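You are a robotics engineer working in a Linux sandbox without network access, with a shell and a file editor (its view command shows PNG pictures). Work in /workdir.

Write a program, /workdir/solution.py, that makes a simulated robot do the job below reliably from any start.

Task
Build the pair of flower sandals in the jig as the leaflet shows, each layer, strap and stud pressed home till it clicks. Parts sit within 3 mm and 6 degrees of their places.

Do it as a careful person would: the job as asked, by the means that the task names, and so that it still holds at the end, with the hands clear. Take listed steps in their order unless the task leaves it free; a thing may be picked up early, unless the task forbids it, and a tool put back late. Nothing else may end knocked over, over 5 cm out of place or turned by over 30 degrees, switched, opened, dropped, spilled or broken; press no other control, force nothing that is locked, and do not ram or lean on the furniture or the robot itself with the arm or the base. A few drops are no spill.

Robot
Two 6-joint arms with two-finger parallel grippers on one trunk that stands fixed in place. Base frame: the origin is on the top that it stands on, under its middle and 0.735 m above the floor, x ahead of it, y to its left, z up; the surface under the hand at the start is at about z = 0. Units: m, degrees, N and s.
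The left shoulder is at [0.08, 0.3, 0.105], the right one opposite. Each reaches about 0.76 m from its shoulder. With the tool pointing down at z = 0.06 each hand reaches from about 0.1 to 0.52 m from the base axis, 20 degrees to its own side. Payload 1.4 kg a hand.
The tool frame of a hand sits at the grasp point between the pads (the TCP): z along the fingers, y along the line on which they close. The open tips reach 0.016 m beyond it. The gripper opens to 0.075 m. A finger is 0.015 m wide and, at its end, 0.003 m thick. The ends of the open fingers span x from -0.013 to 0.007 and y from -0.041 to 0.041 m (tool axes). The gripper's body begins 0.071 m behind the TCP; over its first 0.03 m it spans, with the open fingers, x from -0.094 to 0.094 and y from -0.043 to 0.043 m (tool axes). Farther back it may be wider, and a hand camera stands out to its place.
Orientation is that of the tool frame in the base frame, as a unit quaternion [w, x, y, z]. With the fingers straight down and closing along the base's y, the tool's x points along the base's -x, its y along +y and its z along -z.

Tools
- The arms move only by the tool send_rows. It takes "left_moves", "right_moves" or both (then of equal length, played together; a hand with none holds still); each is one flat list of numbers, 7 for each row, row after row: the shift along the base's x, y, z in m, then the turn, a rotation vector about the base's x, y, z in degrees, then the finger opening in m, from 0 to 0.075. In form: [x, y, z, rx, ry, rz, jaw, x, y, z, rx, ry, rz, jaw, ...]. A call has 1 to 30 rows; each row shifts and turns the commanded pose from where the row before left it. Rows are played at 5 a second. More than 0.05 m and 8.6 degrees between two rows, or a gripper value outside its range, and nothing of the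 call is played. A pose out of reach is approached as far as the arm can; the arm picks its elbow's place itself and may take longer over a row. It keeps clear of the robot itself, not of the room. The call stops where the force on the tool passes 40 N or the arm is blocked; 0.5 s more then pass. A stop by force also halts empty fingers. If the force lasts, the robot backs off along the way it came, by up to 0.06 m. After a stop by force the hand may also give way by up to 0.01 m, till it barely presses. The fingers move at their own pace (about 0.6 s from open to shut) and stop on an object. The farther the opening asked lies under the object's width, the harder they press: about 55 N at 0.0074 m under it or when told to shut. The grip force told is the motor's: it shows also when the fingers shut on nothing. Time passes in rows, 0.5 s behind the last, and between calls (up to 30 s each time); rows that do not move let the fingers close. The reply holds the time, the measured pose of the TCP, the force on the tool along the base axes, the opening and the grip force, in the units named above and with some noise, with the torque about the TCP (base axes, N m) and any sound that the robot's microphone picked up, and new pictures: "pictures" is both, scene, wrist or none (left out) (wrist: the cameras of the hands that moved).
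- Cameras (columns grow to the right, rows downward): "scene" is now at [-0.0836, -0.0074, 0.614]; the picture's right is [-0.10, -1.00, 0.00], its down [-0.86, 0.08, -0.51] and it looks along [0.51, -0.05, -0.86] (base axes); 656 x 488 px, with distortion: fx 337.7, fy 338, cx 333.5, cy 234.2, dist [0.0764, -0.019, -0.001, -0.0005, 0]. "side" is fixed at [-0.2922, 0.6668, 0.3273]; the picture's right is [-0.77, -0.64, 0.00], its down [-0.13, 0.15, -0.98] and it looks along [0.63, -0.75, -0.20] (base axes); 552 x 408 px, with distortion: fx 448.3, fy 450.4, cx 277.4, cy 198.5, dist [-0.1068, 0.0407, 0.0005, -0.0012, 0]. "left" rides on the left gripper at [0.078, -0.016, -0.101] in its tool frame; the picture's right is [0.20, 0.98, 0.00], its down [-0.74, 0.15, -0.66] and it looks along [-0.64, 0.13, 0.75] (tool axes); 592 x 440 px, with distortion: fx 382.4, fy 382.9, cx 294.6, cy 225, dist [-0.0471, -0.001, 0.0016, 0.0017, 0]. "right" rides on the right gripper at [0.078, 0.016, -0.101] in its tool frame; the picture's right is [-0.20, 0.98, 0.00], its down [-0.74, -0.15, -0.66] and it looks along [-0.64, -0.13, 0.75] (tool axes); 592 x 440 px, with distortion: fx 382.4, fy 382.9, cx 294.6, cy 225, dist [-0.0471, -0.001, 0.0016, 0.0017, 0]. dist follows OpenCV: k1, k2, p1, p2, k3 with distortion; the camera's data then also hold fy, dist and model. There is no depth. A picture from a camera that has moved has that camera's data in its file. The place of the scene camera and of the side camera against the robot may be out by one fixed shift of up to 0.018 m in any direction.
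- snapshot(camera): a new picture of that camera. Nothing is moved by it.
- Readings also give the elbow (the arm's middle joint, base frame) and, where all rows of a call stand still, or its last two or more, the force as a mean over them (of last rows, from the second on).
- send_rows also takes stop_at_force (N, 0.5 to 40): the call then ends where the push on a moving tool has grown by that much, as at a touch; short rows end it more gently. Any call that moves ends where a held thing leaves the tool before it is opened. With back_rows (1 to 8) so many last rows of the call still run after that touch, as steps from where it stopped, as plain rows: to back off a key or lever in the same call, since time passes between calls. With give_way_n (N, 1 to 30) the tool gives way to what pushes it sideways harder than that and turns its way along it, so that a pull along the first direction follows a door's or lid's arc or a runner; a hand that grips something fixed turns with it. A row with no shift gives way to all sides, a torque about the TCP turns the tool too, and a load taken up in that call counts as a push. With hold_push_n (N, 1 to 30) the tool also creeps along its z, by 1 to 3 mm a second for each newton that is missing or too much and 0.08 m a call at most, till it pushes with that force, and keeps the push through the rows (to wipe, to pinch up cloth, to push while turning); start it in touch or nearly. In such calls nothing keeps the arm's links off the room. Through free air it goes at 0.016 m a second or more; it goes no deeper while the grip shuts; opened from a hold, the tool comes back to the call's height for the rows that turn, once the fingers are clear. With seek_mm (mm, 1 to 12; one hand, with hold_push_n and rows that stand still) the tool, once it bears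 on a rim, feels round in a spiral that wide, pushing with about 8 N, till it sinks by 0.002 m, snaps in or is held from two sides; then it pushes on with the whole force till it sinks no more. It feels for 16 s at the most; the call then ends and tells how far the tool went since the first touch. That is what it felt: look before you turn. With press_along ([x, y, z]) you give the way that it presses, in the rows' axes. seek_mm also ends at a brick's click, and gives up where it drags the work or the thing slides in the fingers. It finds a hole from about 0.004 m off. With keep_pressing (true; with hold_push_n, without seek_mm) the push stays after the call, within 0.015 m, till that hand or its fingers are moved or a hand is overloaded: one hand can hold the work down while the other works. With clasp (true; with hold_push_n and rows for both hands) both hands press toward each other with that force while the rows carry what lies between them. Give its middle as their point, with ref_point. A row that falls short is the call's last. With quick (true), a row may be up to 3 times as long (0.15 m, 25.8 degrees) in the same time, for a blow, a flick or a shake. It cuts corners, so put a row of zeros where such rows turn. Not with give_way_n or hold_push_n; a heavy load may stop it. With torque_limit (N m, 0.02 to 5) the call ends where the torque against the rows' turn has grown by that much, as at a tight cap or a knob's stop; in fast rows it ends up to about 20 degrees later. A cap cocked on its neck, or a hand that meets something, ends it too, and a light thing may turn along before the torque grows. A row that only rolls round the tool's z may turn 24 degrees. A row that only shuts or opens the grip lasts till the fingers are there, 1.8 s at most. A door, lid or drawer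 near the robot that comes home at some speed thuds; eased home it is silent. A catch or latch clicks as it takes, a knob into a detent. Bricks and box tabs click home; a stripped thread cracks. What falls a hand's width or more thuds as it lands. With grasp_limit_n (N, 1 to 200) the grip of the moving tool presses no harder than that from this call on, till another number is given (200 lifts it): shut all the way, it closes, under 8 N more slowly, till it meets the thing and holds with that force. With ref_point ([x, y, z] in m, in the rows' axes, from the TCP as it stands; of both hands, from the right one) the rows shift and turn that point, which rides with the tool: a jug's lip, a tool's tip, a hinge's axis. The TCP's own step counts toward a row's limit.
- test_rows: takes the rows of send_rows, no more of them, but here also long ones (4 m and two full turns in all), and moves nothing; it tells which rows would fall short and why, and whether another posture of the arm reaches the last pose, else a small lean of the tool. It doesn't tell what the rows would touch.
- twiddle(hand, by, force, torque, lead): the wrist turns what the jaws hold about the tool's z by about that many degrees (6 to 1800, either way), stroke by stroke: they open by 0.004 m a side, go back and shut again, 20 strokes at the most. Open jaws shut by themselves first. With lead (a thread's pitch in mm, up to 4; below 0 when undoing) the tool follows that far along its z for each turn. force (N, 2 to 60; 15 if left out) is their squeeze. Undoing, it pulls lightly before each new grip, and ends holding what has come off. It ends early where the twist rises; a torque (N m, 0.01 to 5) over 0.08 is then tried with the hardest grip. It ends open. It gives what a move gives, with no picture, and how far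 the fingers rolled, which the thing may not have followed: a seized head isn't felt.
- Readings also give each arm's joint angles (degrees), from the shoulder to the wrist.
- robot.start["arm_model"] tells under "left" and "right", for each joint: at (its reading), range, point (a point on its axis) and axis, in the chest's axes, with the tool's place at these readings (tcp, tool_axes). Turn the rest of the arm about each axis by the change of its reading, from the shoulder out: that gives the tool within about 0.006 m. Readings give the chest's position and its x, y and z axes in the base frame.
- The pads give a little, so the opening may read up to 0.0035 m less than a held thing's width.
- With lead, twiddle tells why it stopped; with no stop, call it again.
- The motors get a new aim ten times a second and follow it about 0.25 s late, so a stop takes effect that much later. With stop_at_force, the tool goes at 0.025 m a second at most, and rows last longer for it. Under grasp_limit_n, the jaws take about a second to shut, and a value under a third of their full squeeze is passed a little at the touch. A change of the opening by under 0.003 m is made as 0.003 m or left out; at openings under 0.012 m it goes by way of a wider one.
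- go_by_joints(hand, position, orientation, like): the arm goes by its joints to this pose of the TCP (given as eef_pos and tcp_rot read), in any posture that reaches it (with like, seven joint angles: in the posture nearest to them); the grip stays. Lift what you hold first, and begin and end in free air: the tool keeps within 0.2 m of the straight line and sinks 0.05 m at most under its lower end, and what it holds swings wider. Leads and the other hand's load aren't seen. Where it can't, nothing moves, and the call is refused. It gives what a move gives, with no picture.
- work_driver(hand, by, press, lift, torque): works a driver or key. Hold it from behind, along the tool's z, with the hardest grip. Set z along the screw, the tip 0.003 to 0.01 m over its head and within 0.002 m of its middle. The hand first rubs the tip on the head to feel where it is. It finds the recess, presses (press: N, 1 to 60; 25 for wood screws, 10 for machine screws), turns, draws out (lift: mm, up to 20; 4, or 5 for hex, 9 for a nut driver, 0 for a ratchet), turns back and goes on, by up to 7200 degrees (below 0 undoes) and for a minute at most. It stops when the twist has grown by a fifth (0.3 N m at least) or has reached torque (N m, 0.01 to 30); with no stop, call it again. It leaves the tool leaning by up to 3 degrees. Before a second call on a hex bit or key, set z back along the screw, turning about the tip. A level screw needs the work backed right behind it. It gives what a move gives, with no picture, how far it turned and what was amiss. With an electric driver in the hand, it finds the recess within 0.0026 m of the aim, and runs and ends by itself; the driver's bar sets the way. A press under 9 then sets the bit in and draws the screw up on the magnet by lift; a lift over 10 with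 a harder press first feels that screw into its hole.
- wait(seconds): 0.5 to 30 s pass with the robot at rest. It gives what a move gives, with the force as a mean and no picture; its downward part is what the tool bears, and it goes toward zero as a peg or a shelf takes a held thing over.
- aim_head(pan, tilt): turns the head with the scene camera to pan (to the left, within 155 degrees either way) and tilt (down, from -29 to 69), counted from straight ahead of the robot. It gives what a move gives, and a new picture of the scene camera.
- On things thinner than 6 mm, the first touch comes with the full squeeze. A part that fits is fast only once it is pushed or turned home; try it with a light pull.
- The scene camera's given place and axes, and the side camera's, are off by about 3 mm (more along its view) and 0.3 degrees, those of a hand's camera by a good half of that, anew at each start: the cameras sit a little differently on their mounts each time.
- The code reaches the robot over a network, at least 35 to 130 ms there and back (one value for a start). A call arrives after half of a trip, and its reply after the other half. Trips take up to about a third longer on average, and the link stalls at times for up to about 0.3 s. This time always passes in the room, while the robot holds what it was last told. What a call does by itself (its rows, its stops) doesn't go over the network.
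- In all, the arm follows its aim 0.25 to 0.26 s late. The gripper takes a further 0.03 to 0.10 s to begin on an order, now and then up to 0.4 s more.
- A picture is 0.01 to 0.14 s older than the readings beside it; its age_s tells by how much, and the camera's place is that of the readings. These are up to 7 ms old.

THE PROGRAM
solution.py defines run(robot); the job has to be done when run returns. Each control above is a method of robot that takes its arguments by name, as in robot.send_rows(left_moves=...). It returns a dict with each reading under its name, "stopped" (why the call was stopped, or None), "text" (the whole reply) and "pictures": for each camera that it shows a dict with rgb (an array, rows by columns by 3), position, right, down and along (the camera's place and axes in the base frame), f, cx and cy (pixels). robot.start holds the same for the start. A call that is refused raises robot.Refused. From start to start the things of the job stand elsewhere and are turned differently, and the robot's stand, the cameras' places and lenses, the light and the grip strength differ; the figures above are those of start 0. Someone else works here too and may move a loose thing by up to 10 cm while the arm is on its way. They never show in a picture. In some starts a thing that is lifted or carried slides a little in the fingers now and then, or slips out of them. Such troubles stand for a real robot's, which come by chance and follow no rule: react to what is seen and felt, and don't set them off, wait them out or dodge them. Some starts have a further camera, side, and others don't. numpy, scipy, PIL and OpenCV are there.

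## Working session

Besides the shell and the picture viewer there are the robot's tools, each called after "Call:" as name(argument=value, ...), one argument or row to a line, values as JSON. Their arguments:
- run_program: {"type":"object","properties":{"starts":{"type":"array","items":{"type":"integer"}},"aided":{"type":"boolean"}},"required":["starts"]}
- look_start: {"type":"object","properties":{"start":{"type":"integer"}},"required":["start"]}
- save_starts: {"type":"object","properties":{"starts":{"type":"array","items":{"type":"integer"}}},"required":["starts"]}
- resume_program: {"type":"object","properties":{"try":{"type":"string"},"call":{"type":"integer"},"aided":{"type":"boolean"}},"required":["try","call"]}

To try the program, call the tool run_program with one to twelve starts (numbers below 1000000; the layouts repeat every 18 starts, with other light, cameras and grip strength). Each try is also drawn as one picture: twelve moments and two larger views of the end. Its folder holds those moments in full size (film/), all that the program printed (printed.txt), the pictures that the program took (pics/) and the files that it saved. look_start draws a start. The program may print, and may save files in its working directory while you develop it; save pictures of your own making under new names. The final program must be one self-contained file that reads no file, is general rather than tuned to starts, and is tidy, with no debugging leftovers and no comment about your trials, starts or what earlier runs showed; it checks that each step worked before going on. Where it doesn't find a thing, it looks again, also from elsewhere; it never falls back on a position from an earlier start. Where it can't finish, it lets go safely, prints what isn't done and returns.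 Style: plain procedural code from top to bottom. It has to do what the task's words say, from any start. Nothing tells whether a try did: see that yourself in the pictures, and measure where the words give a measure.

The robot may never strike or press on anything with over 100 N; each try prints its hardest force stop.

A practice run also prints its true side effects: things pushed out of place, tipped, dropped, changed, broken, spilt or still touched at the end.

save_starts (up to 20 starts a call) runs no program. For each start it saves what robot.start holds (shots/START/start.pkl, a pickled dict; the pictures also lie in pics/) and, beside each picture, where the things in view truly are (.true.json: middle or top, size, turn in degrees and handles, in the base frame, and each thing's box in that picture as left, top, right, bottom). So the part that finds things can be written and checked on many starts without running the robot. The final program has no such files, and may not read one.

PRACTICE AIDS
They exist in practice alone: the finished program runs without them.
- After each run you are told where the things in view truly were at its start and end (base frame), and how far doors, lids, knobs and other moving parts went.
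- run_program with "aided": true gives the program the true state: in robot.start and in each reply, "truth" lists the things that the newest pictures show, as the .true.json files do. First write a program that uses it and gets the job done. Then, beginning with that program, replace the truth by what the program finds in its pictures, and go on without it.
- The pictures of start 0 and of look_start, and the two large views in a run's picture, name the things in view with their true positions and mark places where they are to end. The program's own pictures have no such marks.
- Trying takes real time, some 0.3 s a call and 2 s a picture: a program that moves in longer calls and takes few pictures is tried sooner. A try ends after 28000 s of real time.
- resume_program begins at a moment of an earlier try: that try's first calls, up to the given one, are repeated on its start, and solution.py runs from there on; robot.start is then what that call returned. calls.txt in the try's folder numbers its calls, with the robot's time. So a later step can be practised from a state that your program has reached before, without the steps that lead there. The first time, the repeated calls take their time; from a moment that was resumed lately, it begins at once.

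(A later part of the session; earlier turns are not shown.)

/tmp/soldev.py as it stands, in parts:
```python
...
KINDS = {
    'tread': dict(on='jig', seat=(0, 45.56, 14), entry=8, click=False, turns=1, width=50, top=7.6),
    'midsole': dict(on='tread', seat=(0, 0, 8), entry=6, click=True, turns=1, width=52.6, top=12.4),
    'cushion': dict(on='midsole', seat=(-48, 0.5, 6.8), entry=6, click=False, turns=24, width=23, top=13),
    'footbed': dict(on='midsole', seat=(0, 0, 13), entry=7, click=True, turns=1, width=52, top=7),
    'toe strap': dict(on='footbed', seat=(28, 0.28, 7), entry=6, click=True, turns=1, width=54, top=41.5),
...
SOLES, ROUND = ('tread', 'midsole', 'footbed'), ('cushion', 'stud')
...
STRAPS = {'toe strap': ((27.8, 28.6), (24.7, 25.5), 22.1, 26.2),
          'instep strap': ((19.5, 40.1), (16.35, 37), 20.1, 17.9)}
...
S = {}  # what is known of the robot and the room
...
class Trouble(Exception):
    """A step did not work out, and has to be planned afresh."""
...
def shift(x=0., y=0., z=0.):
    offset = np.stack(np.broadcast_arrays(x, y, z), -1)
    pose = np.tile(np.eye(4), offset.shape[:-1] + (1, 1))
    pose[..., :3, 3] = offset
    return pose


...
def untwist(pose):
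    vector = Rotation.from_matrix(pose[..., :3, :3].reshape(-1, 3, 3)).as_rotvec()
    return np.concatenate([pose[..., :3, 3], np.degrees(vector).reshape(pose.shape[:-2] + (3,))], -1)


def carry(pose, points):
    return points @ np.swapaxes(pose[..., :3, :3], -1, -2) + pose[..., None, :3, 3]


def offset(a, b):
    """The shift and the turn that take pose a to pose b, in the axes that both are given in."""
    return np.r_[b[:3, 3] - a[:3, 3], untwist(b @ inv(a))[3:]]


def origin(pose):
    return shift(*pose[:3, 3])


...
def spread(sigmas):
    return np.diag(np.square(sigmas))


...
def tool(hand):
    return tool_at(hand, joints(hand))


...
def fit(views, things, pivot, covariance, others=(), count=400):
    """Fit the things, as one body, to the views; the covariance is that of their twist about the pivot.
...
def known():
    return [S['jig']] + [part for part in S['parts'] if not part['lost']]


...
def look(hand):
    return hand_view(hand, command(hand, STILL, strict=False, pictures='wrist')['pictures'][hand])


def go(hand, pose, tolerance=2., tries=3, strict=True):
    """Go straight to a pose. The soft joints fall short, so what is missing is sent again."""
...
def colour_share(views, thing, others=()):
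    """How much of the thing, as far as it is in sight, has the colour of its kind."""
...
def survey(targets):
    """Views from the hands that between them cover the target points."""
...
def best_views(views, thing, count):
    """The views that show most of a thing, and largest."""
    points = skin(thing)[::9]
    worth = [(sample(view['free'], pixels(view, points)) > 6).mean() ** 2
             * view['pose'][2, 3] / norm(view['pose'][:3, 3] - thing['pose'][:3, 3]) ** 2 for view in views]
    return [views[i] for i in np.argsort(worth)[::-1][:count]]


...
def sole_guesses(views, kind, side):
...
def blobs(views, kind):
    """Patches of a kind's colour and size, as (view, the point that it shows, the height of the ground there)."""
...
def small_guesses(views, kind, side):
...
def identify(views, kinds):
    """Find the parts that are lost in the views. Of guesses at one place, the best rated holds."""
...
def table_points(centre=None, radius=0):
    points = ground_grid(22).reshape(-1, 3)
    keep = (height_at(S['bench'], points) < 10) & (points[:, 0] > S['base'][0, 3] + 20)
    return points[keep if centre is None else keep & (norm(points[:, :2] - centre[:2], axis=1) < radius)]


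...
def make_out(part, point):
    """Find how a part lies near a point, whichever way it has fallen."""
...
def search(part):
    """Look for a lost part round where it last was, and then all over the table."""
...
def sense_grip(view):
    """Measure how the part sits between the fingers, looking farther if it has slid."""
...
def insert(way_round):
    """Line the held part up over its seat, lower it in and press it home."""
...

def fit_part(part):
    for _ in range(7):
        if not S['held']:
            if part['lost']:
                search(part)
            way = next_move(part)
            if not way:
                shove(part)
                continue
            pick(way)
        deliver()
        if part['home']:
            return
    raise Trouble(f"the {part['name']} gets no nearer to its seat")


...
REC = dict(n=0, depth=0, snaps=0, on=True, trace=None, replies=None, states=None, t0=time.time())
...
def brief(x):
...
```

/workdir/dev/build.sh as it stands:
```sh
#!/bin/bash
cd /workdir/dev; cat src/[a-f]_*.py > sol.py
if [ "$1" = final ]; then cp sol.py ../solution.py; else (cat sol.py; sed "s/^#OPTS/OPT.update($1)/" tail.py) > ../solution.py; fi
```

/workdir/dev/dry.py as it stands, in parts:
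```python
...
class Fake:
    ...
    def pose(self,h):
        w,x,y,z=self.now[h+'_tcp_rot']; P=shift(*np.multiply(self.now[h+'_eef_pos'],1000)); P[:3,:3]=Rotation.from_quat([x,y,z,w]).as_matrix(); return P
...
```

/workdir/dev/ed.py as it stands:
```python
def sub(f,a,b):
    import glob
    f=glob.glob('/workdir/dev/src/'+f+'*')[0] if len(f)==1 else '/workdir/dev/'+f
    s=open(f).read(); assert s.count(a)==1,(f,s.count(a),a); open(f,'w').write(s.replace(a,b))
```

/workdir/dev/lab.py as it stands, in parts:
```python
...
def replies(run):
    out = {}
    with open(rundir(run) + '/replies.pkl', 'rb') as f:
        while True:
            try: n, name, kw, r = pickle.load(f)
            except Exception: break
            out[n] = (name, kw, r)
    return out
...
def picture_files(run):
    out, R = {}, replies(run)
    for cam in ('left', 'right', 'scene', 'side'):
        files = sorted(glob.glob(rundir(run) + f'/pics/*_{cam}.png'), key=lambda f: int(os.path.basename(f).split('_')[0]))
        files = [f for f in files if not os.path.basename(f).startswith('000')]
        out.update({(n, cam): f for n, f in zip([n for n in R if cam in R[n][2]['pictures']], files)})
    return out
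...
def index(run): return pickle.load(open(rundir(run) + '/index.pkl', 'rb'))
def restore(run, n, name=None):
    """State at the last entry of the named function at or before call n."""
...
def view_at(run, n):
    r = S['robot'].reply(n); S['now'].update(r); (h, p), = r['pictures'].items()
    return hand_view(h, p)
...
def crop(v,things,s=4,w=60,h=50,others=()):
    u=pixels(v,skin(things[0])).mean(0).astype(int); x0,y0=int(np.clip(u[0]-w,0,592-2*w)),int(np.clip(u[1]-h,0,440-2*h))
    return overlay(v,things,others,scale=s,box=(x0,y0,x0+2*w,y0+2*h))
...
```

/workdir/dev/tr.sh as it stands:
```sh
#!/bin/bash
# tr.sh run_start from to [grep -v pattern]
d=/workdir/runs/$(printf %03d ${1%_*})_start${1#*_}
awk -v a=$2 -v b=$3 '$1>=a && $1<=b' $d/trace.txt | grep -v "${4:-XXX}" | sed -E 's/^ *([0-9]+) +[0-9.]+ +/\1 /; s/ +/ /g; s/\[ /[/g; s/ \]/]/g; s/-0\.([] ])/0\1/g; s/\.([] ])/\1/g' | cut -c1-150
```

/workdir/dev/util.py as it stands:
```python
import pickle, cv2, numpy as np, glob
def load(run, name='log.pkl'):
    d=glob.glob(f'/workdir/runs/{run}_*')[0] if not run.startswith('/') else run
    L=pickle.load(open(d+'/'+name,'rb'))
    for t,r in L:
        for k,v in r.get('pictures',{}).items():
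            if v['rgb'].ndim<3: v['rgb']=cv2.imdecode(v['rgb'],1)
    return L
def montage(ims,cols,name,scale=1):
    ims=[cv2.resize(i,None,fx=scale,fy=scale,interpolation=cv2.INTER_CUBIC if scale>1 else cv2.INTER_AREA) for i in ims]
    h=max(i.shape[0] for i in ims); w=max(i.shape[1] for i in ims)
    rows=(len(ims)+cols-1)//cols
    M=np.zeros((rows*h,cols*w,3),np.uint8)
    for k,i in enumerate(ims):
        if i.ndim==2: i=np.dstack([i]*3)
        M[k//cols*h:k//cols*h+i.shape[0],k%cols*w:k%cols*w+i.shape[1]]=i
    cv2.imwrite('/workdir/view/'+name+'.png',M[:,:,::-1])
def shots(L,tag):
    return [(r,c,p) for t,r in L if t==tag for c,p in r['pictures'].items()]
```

View /workdir/view/a.png

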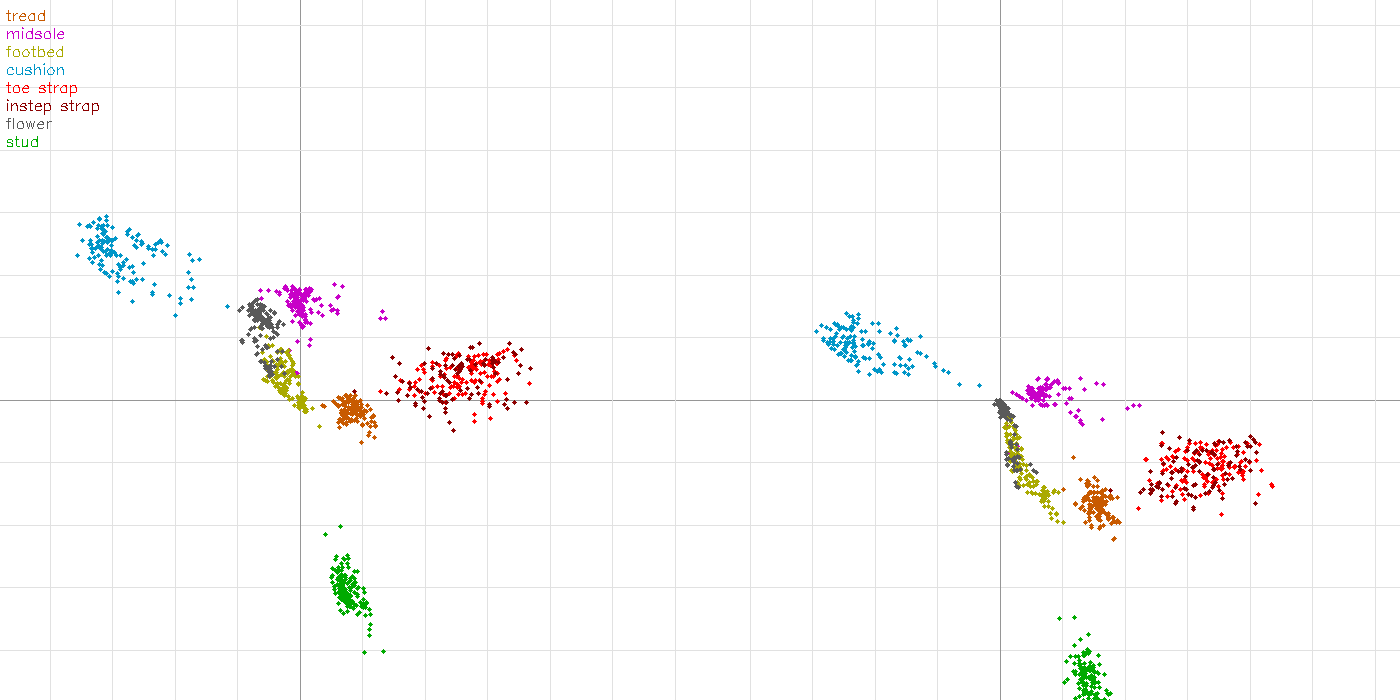

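```bash
cd /workdir/dev; cp -r src src_023; cat ed.py; python - <<'E'
from ed import sub
sub('d',"""(r > -0.05) & (r < 0.5) & (b > 0.12),
    'footbed': lambda r, b: (np.abs(r) < 0.1) & (np.abs(b) < 0.25),""","""(r > -0.25) & (r < 0.5) & (b > 0.1) & (b + 1.4 * r > 0.14),
    'footbed': lambda r, b: (r > -0.25) & (r < 0.1) & (b > -0.25) & (b + 1.4 * r < 0.23),""")
sub('d',"(r > 0.1) & (r < 0.5) & (b < 0.17)","(r > 0.08) & (r < 0.5) & (b < 0.15)")
sub('d',"(r < 0) & (r > -0.3) & (b > 0.12)","(r < 0) & (r > -0.33) & (b > 0.12)")
E
./build.sh; cat > q34.py <<'E'
import glob,re,numpy as np
for d in sorted(glob.glob('/workdir/runs/*')):
    F=[]
    for l in open(d+'/trace.txt'):
        m=re.search(r' go \[(.*?)\] z (\S+) F \[(.*?)\]',l)
        if m and float(m[2])>45 and np.linalg.norm(np.array(m[1].split(),float)[:3])<2: F.append(np.linalg.norm(np.array(m[3].split(),float)))
    print(d[-11:],len(F),np.percentile(F,[50,90,99,100]).round(1),end=' | ')
E
python q34.py; for r in 016_start3 016_start4 017_start9 023_start33; do echo; echo $r; grep -n "LOST" ../runs/$r/trace.txt | awk '{print $2,$4,$5,$6}' | sed -n '11,40p' | tr '\n' ';' | cut -c1-400; done
```

```text
def sub(f,a,b):
    import glob
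    f=glob.glob('/workdir/dev/src/'+f+'*')[0] if len(f)==1 else '/workdir/dev/'+f
    s=open(f).read(); assert s.count(a)==1,(f,s.count(a),a); open(f,'w').write(s.replace(a,b))
/016_start1 183 [1.9 3.5 6.3 7.5] | 016_start11 155 [1.6 2.8 4.5 5.9] | /016_start2 186 [1.6 3.  4.3 5.4] | /016_start3 214 [1.6 3.2 4.6 6.8] | /016_start4 136 [1.6 3.1 4.8 5.3] | /016_start8 164 [1.7 3.1 5.1 5.7] | 017_start10 164 [1.6 2.8 3.6 5.1] | 017_start11 175 [1.5 2.8 5.5 8.2] | /017_start5 168 [1.7 3.2 4.9 7.2] | /017_start6 164 [1.6 3.4 5.8 7.3] | /017_start9 175 [1.7 3.  4.9 6.2] | 019_start12 171 [1.7 3.4 6.3 7. ] | 019_start13 43 [1.4 3.2 5.5 6.7] | 019_start14 47 [1.8 3.2 4.7 5.4] | 019_start15 198 [1.5 2.6 5.1 6.7] | 019_start16 46 [1.8 2.7 4.8 6.1] | 019_start17 21 [1.3 3.  3.9 4. ] | 022_start12 27 [1.5 3.3 8.2 8.4] | 023_start25 157 [1.7 3.2 4.9 6.4] | 023_start30 154 [ 1.6  3.4  7.7 10.7] | 023_start31 186 [1.8 3.6 5.7 6.2] | 023_start32 154 [1.6 3.3 5.7 6. ] | 023_start33 139 [1.7 3.9 7.3 7.8] | 023_start34 158 [1.7 3.  5.3 6.6] | 
016_start3
80 right stud LOST;80 right toe strap;80 right instep strap;118 right toe strap;118 right instep strap;424 right toe strap;774 left stud LOST;897 left stud LOST;

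016_start4
74 right stud LOST;74 right instep strap;

017_start9
78 right stud LOST;78 left footbed LOST;156 left footbed LOST;165 left footbed LOST;174 left footbed LOST;183 left midsole LOST;

023_start33
82 right instep strap;127 right instep strap;371 right instep strap;664 right instep strap;
```

```bash
cd /workdir/dev; cat > q31.py <<'E'
from lab import *
REC['fits']=False
ims=[]
for run,name in (('16_3','right toe strap'),('16_3','right instep strap'),('23_33','right instep strap'),('17_9','left footbed')):
    R=replies(run); idx=index(run)
    n0=[e[0] for e in idx if e[1]=='fit_part'][0]
    # where it was found later
    for e in idx:
        if e[1]=='plan':
            restore(run,e[0],'plan'); p=[q for q in S['parts'] if q['name']==name][0]
            if not p['lost']: pose=p['pose']; break
    restore(run,n0,'fit_part')
    views=[view_at(run,n) for n in R if R[n][1].get('pictures')=='wrist' and n<=n0]
    p=[q for q in S['parts'] if q['name']==name][0]; thing=dict(p,pose=pose)
    print(run,name,untwist(pose))
    if p['kind'] in STRAPS:
        print(' blobs',[b[1].round() for b in blobs(views,p['kind'])])
        print(' guesses',[(untwist(g['pose'])[:2],round(g['rating'],2)) for g in small_guesses(views,p['kind'],p['side'])])
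    else: print(' guesses',[(untwist(g['pose'])[:3],round(g['rating'],2)) for g in sole_guesses(views,p['kind'],p['side'])])
    for v in best_views(views,thing,3): ims.append(crop(v,[thing],2,90,70))
    del views
montage(ims,3,'a',1)
E
python q31.py
```

```text
16_3 right toe strap [ 135.4 -256.9   11.8    1.9  -91.    13.1]
 blobs [array([ 122., -276.,   10.]), array([ 315., -264.,   11.]), array([141., 145.,  11.]), array([ 113., -268.,   11.]), array([ 319., -276.,   11.]), array([132., 151.,  11.]), array([ 97., 153.,  12.])]
 guesses [(array([ 135.6, -256.7]), np.float64(0.68)), (array([ 135.6, -256.6]), np.float64(0.7)), (array([ 134.2, -256.8]), np.float64(0.73))]
16_3 right instep strap [ 344.7 -265.    10.8    3.9  -91.4   20.2]
 blobs [array([ 122., -276.,   10.]), array([ 315., -264.,   11.]), array([141., 145.,  11.]), array([ 113., -268.,   11.]), array([ 319., -276.,   11.]), array([132., 151.,  11.]), array([ 97., 153.,  12.])]
 guesses [(array([ 136.9, -264.2]), np.float64(0.37)), (array([ 137.7, -265.4]), np.float64(0.43)), (array([ 347.2, -265.4]), np.float64(0.6)), (array([ 348.3, -263.9]), np.float64(0.51)), (array([ 348. , -270.7]), np.float64(0.42))]
23_33 right instep strap [ 259.6 -271.1   10.7   49.3  -83.9   63. ]
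 blobs [array([ 266., -288.,   11.]), array([ 268., -296.,   11.])]
 guesses []
17_9 left footbed [  0.7 303.5  12.    0.    0.    9.9]
 guesses [(array([  0.9, 305. ,  12. ]), np.float64(0.83)), (array([-81.3, 163.6,  12. ]), np.float64(0.15)), (array([-101.3, -262. ,   12. ]), np.float64(0.47)), (array([ -37.4, -159.6,   12. ]), np.float64(0.14)), (array([-82. , 165.4,   0. ]), np.float64(0.24)), (array([ -33.4, -164.2,    0. ]), np.float64(0.53)), (array([  75.7, -304.6,    0. ]), np.float64(0.22)), (array([  0.4, 308.6,   0. ]), np.float64(0.58)), (array([-101.9, -266.2,    0. ]), np.float64(0.49))]
```

View /workdir/view/a.png

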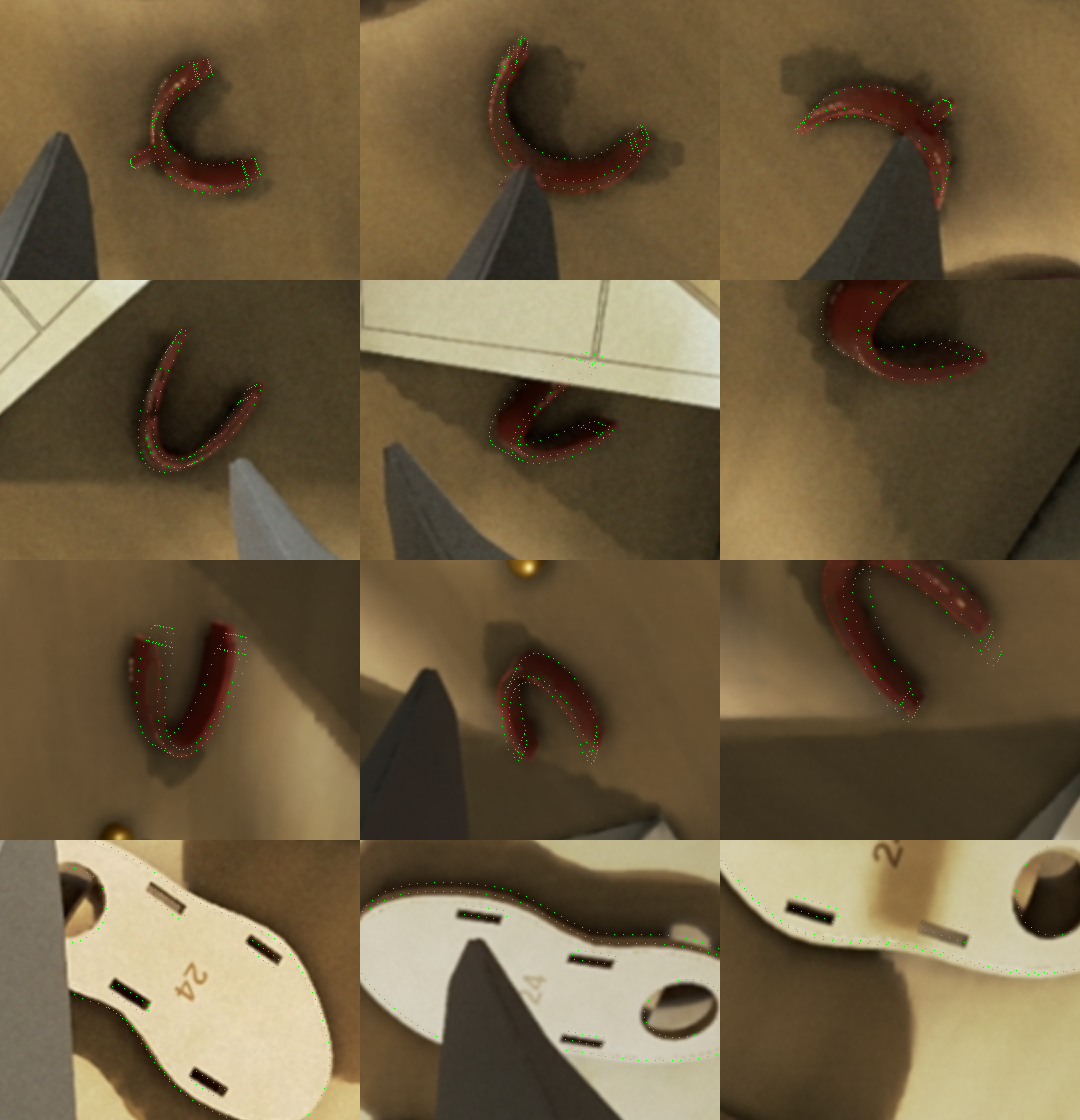

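```bash
cd /workdir/dev; cat > q31.py <<'E'
from lab import *
REC['fits']=False
ims=[]
run,name='23_33','right instep strap'
R=replies(run); idx=index(run)
n0=[e[0] for e in idx if e[1]=='fit_part'][0]
restore(run,n0,'fit_part')
views=[view_at(run,n) for n in R if R[n][1].get('pictures')=='wrist' and n<=n0]
p=[q for q in S['parts'] if q['name']==name][0]
print([(q['name'],untwist(q['pose'])[:2]) for q in S['parts'] if q['kind'] in STRAPS and not q['lost']])
r0=rated
def rated(views,thing,sway,yaw):
    g=r0(views,thing,sway,yaw)
    f=fit(views,[g],origin(g['pose']),spread((1,1,1.5,.4,.4,2)),known())
    print(untwist(g['pose']),round(g['rating'],2),brief(f),round(colour_share(views,g,known()),2))
    ims.append(crop(views[0],[g],3,60,50))
    return g
small_guesses(views,p['kind'],p['side'])
montage(ims,3,'a',1)
E
python q31.py; grep -n "make_out\|made out\|guess\|search" ../runs/023_start33/trace.txt | cut -c1-150 | head -30
```

```text
[('left toe strap', array([106., 324.])), ('right toe strap', array([ 138.9, -103.8])), ('left instep strap', array([226.7, 320.3]))]
557: 369  663.8   search right footbed
901: 608 1007.4   search right instep strap
942: 660 1118.9   search right instep strapTraceback (most recent call last):
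  File "/workdir/dev/q31.py", line 19, in <module>
    montage(ims,3,'a',1)
    ~~~~~~~^^^^^^^^^^^^^
  File "/workdir/dev/util.py", line 11, in montage
    h=max(i.shape[0] for i in ims); w=max(i.shape[1] for i in ims)
ValueError: max() iterable argument is empty
```

View /workdir/view/a.png

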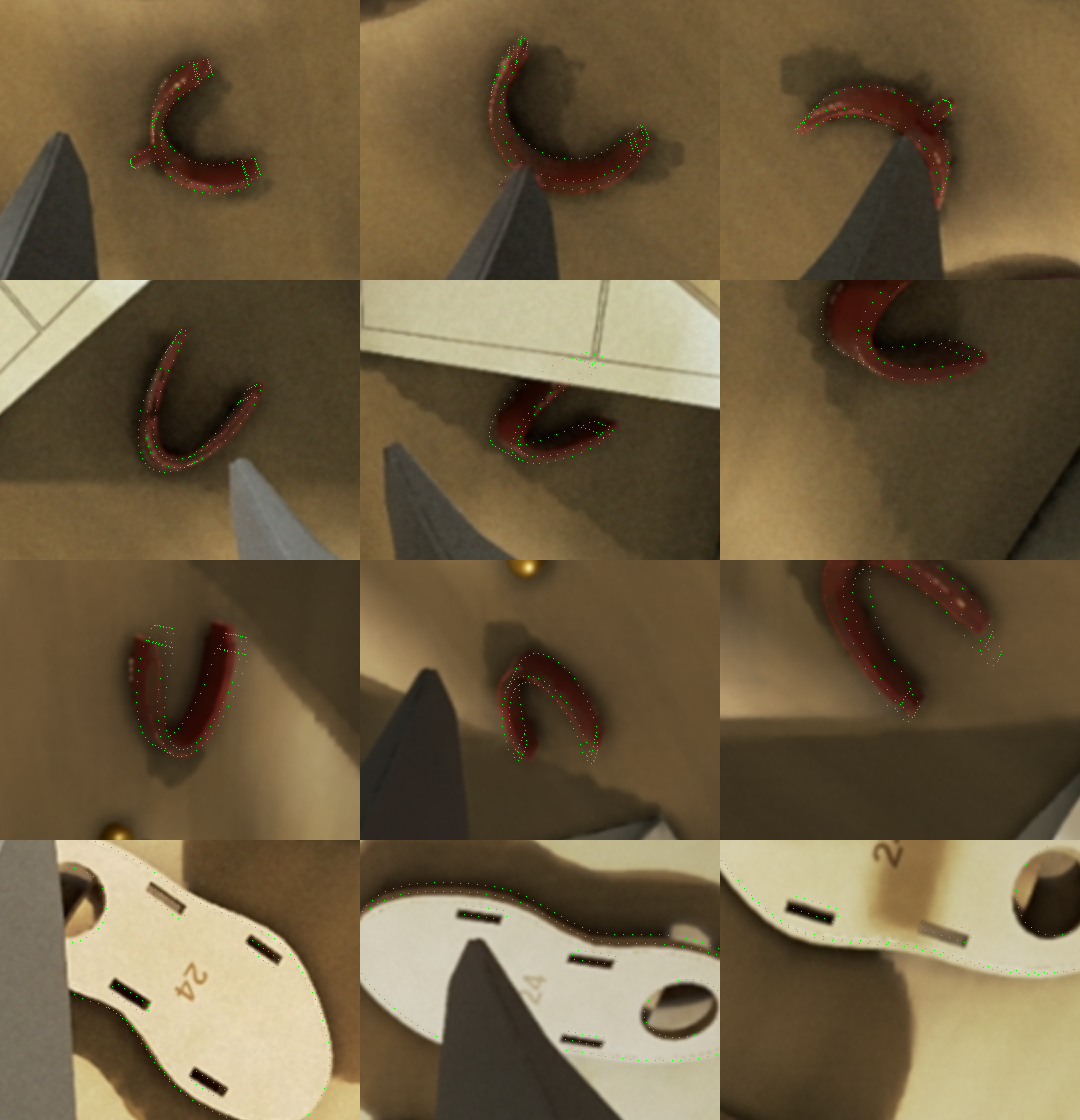

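```bash
cd /workdir/dev; sed -i 's/^small_guesses(views/import lab; lab.rated=rated\nsmall_guesses(views/' q31.py; python q31.py; sed -n 899,960p ../runs/023_start33/trace.txt | grep -v travel | cut -c1-170
```

```text
[('left toe strap', array([106., 324.])), ('right toe strap', array([ 138.9, -103.8])), ('left instep strap', array([226.7, 320.3]))]
[ 255.1 -264.3   10.8   59.9  -79.9   72.6] 0.35 q=0.38 n=157 [-0.2  0.   0.7  0.1 -0.1 -0. ] 0.54
[ 256.7 -268.1   10.8   53.5  -82.5   66.7] 0.41 q=0.44 n=157 [ 0.1 -0.1  0.1 -0.1  0.2 -0.3] 0.48
[ 252.8 -266.    10.8   66.8  -76.5   78.5] 0.32 q=0.32 n=158 [ 0.3 -0.   0.3  0.3  0.   0. ] 0.58
[ 256.9 -268.9   10.8   59.6  -79.9   72.2] 0.25 q=0.41 n=111 [-0.1 -0.8 -0.  -0.1 -0.1  0.9] 0.42
[ 256.7 -268.8   10.7   58.2  -80.5   70.9] 0.28 q=0.36 n=112 [ 0.6 -0.2  0.6 -0.2 -0.   0.3] 0.39
[ 256.9 -269.4   10.6   61.   -79.2   73.4] 0.3 q=0.39 n=112 [-0.2 -0.1  0.5 -0.2 -0.1 -0. ] 0.43
 608 1007.4       inspect True clicked True truth [290. -92.  59.] yaw -1.0 tilt 0 z [0.036, 0.082] | mine [302.1 -88.   42. ]
 608 1007.4 fit_part right instep strap
 608 1007.4   search right instep strap
 608 1007.4     survey array(1023, 3)
 654 1101.9     identify 1.2s
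 654 1101.9        right instep strap [ 259.6 -271.1   10.7   49.3  -83.9   63. ]
 654 1101.9        left flower [184.   66.6   0.    0.    0.1 -18.2]
 654 1101.9        right flower [ 141.9 -367.7    0.     0.     0.    61.3]
 654 1101.9        left stud [111.1 272.7   0.    0.    0.    0.8]
 654 1101.9        right stud [ 221.5 -342.5    0.     0.     0.     0.9]
 654 1101.9   plan right instep strap right grip [ 14.8  -0.    8.7 100.7  -0.  149.2] seating False 0.9s
 654 1101.9   pick right instep strap right grip [ 14.8  -0.    8.7 100.7  -0.  149.2] seating False
 655 1105.8     fingers 52 -> 52.1 0.0
 658 1116.7     go [-0.3  0.3  0.4  0.   0.1 -0.2] z 59.4 F [-0.7 -1.1  0.3]
 659 1117.5     fit instep strap 1 q=0.38 n=159 [-1.6  3.  -0.1  0.   0.   6.6]
 659 1117.5     TROUBLE locate the right instep strap is not where it was
 659 1117.5 back_off
 660 1118.9   fingers 66 -> 65.9 0.0
 660 1118.9 fit_part right instep strap
 660 1118.9   search right instep strap
 660 1118.9     survey array(30, 3)
 664 1128.8     identify 0.0s
 664 1128.8        right instep strap LOST
 664 1128.8        left flower [184.   66.6   0.    0.    0.1 -18.2]
 664 1128.8        right flower [ 141.9 -367.7    0.     0.     0.    61.3]
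 664 1128.8        left stud [111.1 272.7   0.    0.    0.    0.8]
 664 1128.8        right stud [ 221.5 -342.5    0.     0.     0.     0.9]
 664 1128.8     survey array(148, 3)
 670 1140.7     identify 0.4s
 670 1140.7        right instep strap [ 257.3 -273.3   10.8   60.9  -79.4   73.3]
 670 1140.7        left flower [184.   66.6   0.    0.    0.1 -18.2]
 670 1140.7        right flower [ 141.9 -367.7    0.     0.     0.    61.3]
 670 1140.7        left stud [111.1 272.7   0.    0.    0.    0.8]
 670 1140.7        right stud [ 221.5 -342.5    0.     0.     0.     0.9]
```

View /workdir/view/a.png

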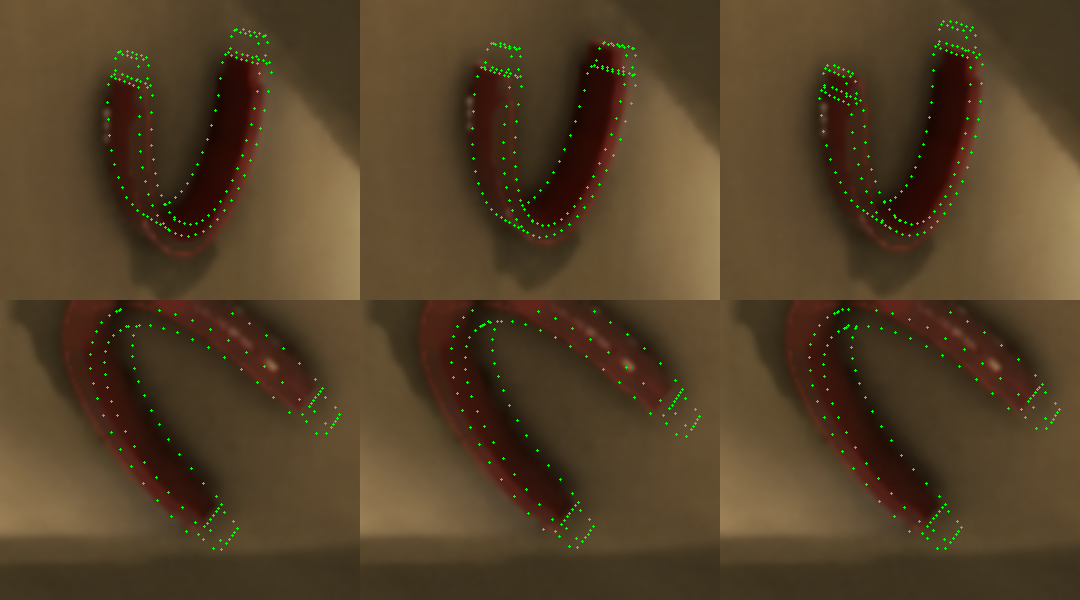

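```bash
cd /workdir/dev; bash tr.sh 23_33 670 720 "go \|travel\|fingers" | grep -v "flower\|stud" | head -30
```

```text
670 identify 0.4s
670 right instep strap [257.3 -273.3 10.8 60.9 -79.4 73.3]
670 plan right instep strap right grip [15.5 0 3.5 127.3 0 127.3] seating False 0.8s
670 pick right instep strap right grip [15.5 0 3.5 127.3 0 127.3] seating False
674 fit instep strap 1 q=0.72 n=156 [0.1 2.2 -0.1 0.2 0.1 -0.4]
674 located [257.3 -271.1 10.7 60.8 -79.6 72.8] truth [560 -428 11] yaw 179.0 tilt 91 z [-0.007, 0.028] | mine [574.8 -408.6 10.8]
676 fit instep strap 1 q=0.76 n=150 [0 0.1 0.8 0.1 0.1 -0.1]
676 located [257.4 -271 11.5 60.6 -79.6 72.9] truth [560 -428 11] yaw 179.0 tilt 91 z [-0.007, 0.028] | mine [574.9 -408.5 10.8]
684 fit instep strap 1 q=0.90 n=107 [-0.3 -0.2 -0.7 0.2 1 1.2]
684 deliver
684 put_down [100.1 -124.9 11.6 56.3 -81.3 69.2] [100.1 -124.9 10.8 56.3 -81.3 69.2]
687 fit instep strap 1 q=0.79 n=107 [-0.2 -0.2 -0.7 0.2 1.1 1.2]
690 plan right instep strap right grip [14.3 0 11.7 0 41 0] seating False 0.8s
690 pick right instep strap right grip [14.3 0 11.7 0 41 0] seating False
694 fit instep strap 1 q=0.85 n=96 [1.3 0.3 -0.2 0.1 -0.1 -0.4]
694 located [101.4 -124.6 10.5 56 -81.6 68.9] truth [403 -281 11] yaw 174.0 tilt 91 z [-0.007, 0.028] | mine [418.9 -262.1 10.8]
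696 fit instep strap 1 q=0.82 n=96 [-0.1 1.8 -0.5 0.1 0 -0.1]
696 located [101.4 -122.9 10.3 56 -81.6 68.8] truth [403 -281 11] yaw 174.0 tilt 91 z [-0.007, 0.028] | mine [418.9 -260.4 10.8]
704 fit instep strap 1 q=0.87 n=63 [-1.3 -0.4 -0.6 0.2 0 0.3]
704 deliver
704 put_down [78.4 -274.5 7.6 2.8 -3.3 81.4] [78.4 -274.5 6 0 0 81.5]
707 fit instep strap 1 q=0.94 n=62 [-0.4 -0.4 -1.9 0.7 0.4 0.5]
710 plan right instep strap right grip [1.5 0 19 0 0 0] seating True 0.8s
710 pick right instep strap right grip [1.5 0 19 0 0 0] seating True
713 fit instep strap 1 q=0.83 n=105 [0.4 1.7 -1.1 0.1 -0.1 -3.8]
713 located [78.8 -272.8 4.9 0 -0.1 77.7] truth [384 -413 23] yaw 78.0 tilt 0 z [0.0, 0.046] | mine [396.3 -410.3 6]
715 fit instep strap 1 q=0.84 n=112 [-0.2 -0.1 -1.1 0 -0.1 0.2]
715 located [78.6 -272.9 4.9 -0.1 -0.1 77.9] truth [384 -413 23] yaw 78.0 tilt 0 z [0.0, 0.046] | mine [396.1 -410.4 6]
720 fit instep strap 1 q=0.88 n=83 [0 -0.2 0.7 -0.1 0.1 0.3]
720 deliver
```

```bash
cd /workdir/dev; python - <<'E'
from ed import sub
sub('c',"for z in (50, 115, 180, 245, 285)]))\n    wrist = carry(palm, np.array([(0, 0, 0), (0, 0, 45)]))",
        "for z in (50, 115, 180, 245)]))\n    wrist = carry(palm, np.array([(0, 0, 0), (-50, 0, 0), (0, 0, 45)]))")
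sub('c','''def go(hand, pose, tolerance=2., tries=3, strict=True):
    """Go straight to a pose. The soft joints fall short, so what is missing is sent again."""''','''def go(hand, pose, tolerance=2., tries=3, **options):
    """Go straight to a pose. The soft joints fall short, so what is missing is sent again, unless something resists."""''')
sub('c','''STILL]), strict)
        if norm(offset(tool(hand), pose) * (1, 1, 1, 0.8, 0.8, 0.8)) < tolerance:''','''STILL]), **options)
        if norm(offset(tool(hand), pose) * (1, 1, 1, 0.8, 0.8, 0.8)) < tolerance or norm(S['now'][hand + '_ft_force']) > 15:''')
sub('f','''    go(hand, shift(z=8) @ release @ inv(held['pose']), 3)
    sense_grip(look(hand))
    go(hand, release @ inv(held['pose']), 1, 2)
    if offset(release @ inv(held['pose']), tool(hand))[2] > (2.2 if held['part']['kind'] in STRAPS else 4.5) and held['troubles'] < 2:
        raise Trouble(f"something is in the way of the {held['part']['name']}")
''','''    for gap, tolerance in ((8, 3), (0, 1)):
        sense_grip(look(hand))
        goal = shift(z=gap) @ release @ inv(held['pose'])
        go(hand, goal, tolerance, strict=False, stop_at_force=14)
        short = offset(goal, tool(hand))[2]
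        if short > (2.2 if held['part']['kind'] in STRAPS and not gap else 4.5) and held['troubles'] < 2:
            raise Trouble(f"something is in the way of the {held['part']['name']}")
''')
sub('d','''def search(part):''','''def follow_leads(part, views):
    """Look closely at the patches that have a lost part's colour and size."""
    for _, point, _ in blobs(views, part['kind'])[:4] if part['lost'] and part['kind'] not in SOLES else ():
        if part['lost']:
            make_out(part, point)


def search(part):''')
sub('d','''            leads = [] if sole or not part['lost'] else [point for _, point, _ in blobs(views, part['kind'])]
            for point in leads[:4]:
                if part['lost']:
                    make_out(part, point)
''','''            follow_leads(part, views)
''')
sub('f','''        identify(survey(table_points()), KINDS)
''','''        views = survey(table_points())
        identify(views, KINDS)
        for part in S['parts']:
            follow_leads(part, views)
''')
E
grep -n "strict" src/*.py; cat dryall.sh; ./build.sh; bash dryall.sh
```

```text
src/c_move.py:101:def command(hand, rows, strict=True, **options):
src/c_move.py:113:        if strict and (reply['stopped'] or 'out of reach' in reply['text']):
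src/c_move.py:121:        command(hand, STILL.repeat(3, 0), strict=False, **options)
src/c_move.py:125:    return hand_view(hand, command(hand, STILL, strict=False, pictures='wrist')['pictures'][hand])
src/f_do.py:101:        go(hand, goal, tolerance, strict=False, stop_at_force=14)
src/f_do.py:120:    command(hand, np.tile(way / count, (count, 1)), strict=False, stop_at_force=20)
src/f_do.py:156:    command(hand, STILL.repeat(6, 0), strict=False, hold_push_n=force, press_along=[0, 0, -1], **options)
src/f_do.py:280:            go(hand, backed(tool(hand), 25), 6, 2, strict=False)
cd /workdir/dev; (OMP_NUM_THREADS=1 timeout 570 python dry.py 0 1 2 3 4 5 6 7 8 > /tmp/a.txt 2>&1 &  OMP_NUM_THREADS=1 timeout 570 python dry.py 9 10 11 12 13 14 15 16 17 > /tmp/b.txt 2>&1; wait); cat /tmp/a.txt /tmp/b.txt | grep -v "^giving\|^Both\|^Not done" | uniq -c | cut -c5-130
  1 0 calls 444 pics 167 clock 801 picks 22 cpu 25
  1 1 calls 459 pics 173 clock 816 picks 24 cpu 28
  1 2 calls 496 pics 193 clock 876 picks 27 cpu 30
  1   unseen right instep strap
  1 3 calls 388 pics 149 clock 705 picks 19 cpu 22
  1 4 calls 435 pics 167 clock 769 picks 22 cpu 26
  1 5 calls 484 pics 181 clock 880 picks 25 cpu 29
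  1 6 calls 455 pics 172 clock 815 picks 23 cpu 25
  1 7 calls 471 pics 175 clock 854 picks 24 cpu 27
  1 8 calls 447 pics 171 clock 798 picks 23 cpu 26
  1 9 calls 456 pics 172 clock 845 picks 23 cpu 25
  1 10 calls 460 pics 173 clock 813 picks 24 cpu 26
  1 11 calls 450 pics 177 clock 795 picks 24 cpu 25
  1 12 calls 453 pics 172 clock 818 picks 23 cpu 28
  1 13 calls 458 pics 172 clock 843 picks 23 cpu 26
  1 14 calls 440 pics 163 clock 799 picks 22 cpu 24
  1 15 calls 468 pics 179 clock 849 picks 24 cpu 29
  1 16 calls 452 pics 168 clock 812 picks 23 cpu 26
  1 17 calls 469 pics 176 clock 853 picks 24 cpu 27
```

```bash
cd /workdir/dev; cat build.sh; ./build.sh final; wc /workdir/solution.py; awk 'length>125{print FILENAME": "FNR": "length}' src/*.py; python - <<'E'
import ast,re
s=open('/workdir/solution.py').read(); t=ast.parse(s)
names=[n.name for n in t.body if isinstance(n,(ast.FunctionDef,ast.ClassDef))]
for n in t.body:
    if isinstance(n,ast.Assign):
        names+=[x.id for tg in n.targets for x in ast.walk(tg) if isinstance(x,ast.Name)]
    if isinstance(n,(ast.Import,ast.ImportFrom)): names+=[(a.asname or a.name) for a in n.names]
used=[x.id for x in ast.walk(t) if isinstance(x,ast.Name) and isinstance(x.ctx,ast.Load)]
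print('unused',[n for n in names if n not in used])
print('dups',[n for n in set(names) if names.count(n)>1])
for f in t.body:
    if isinstance(f,ast.FunctionDef):
        st={x.id for x in ast.walk(f) if isinstance(x,ast.Name) and isinstance(x.ctx,ast.Store)}|{a.arg for a in f.args.args}
        ld={x.id for x in ast.walk(f) if isinstance(x,ast.Name) and isinstance(x.ctx,ast.Load)}
        if st-ld-{'_'}: print(f.name,st-ld-{'_'})
print(re.findall(r'.*(?:truth|open\(|pickle|trial|start \d).*',s))
E
```

```text
#!/bin/bash
cd /workdir/dev; cat src/[a-f]_*.py > sol.py
if [ "$1" = final ]; then cp sol.py ../solution.py; else (cat sol.py; sed "s/^#OPTS/OPT.update($1)/" tail.py) > ../solution.py; fi
 1943 12288 95505 /workdir/solution.py
src/e_plan.py: 44: 126
unused ['run']
dups []
[]
```

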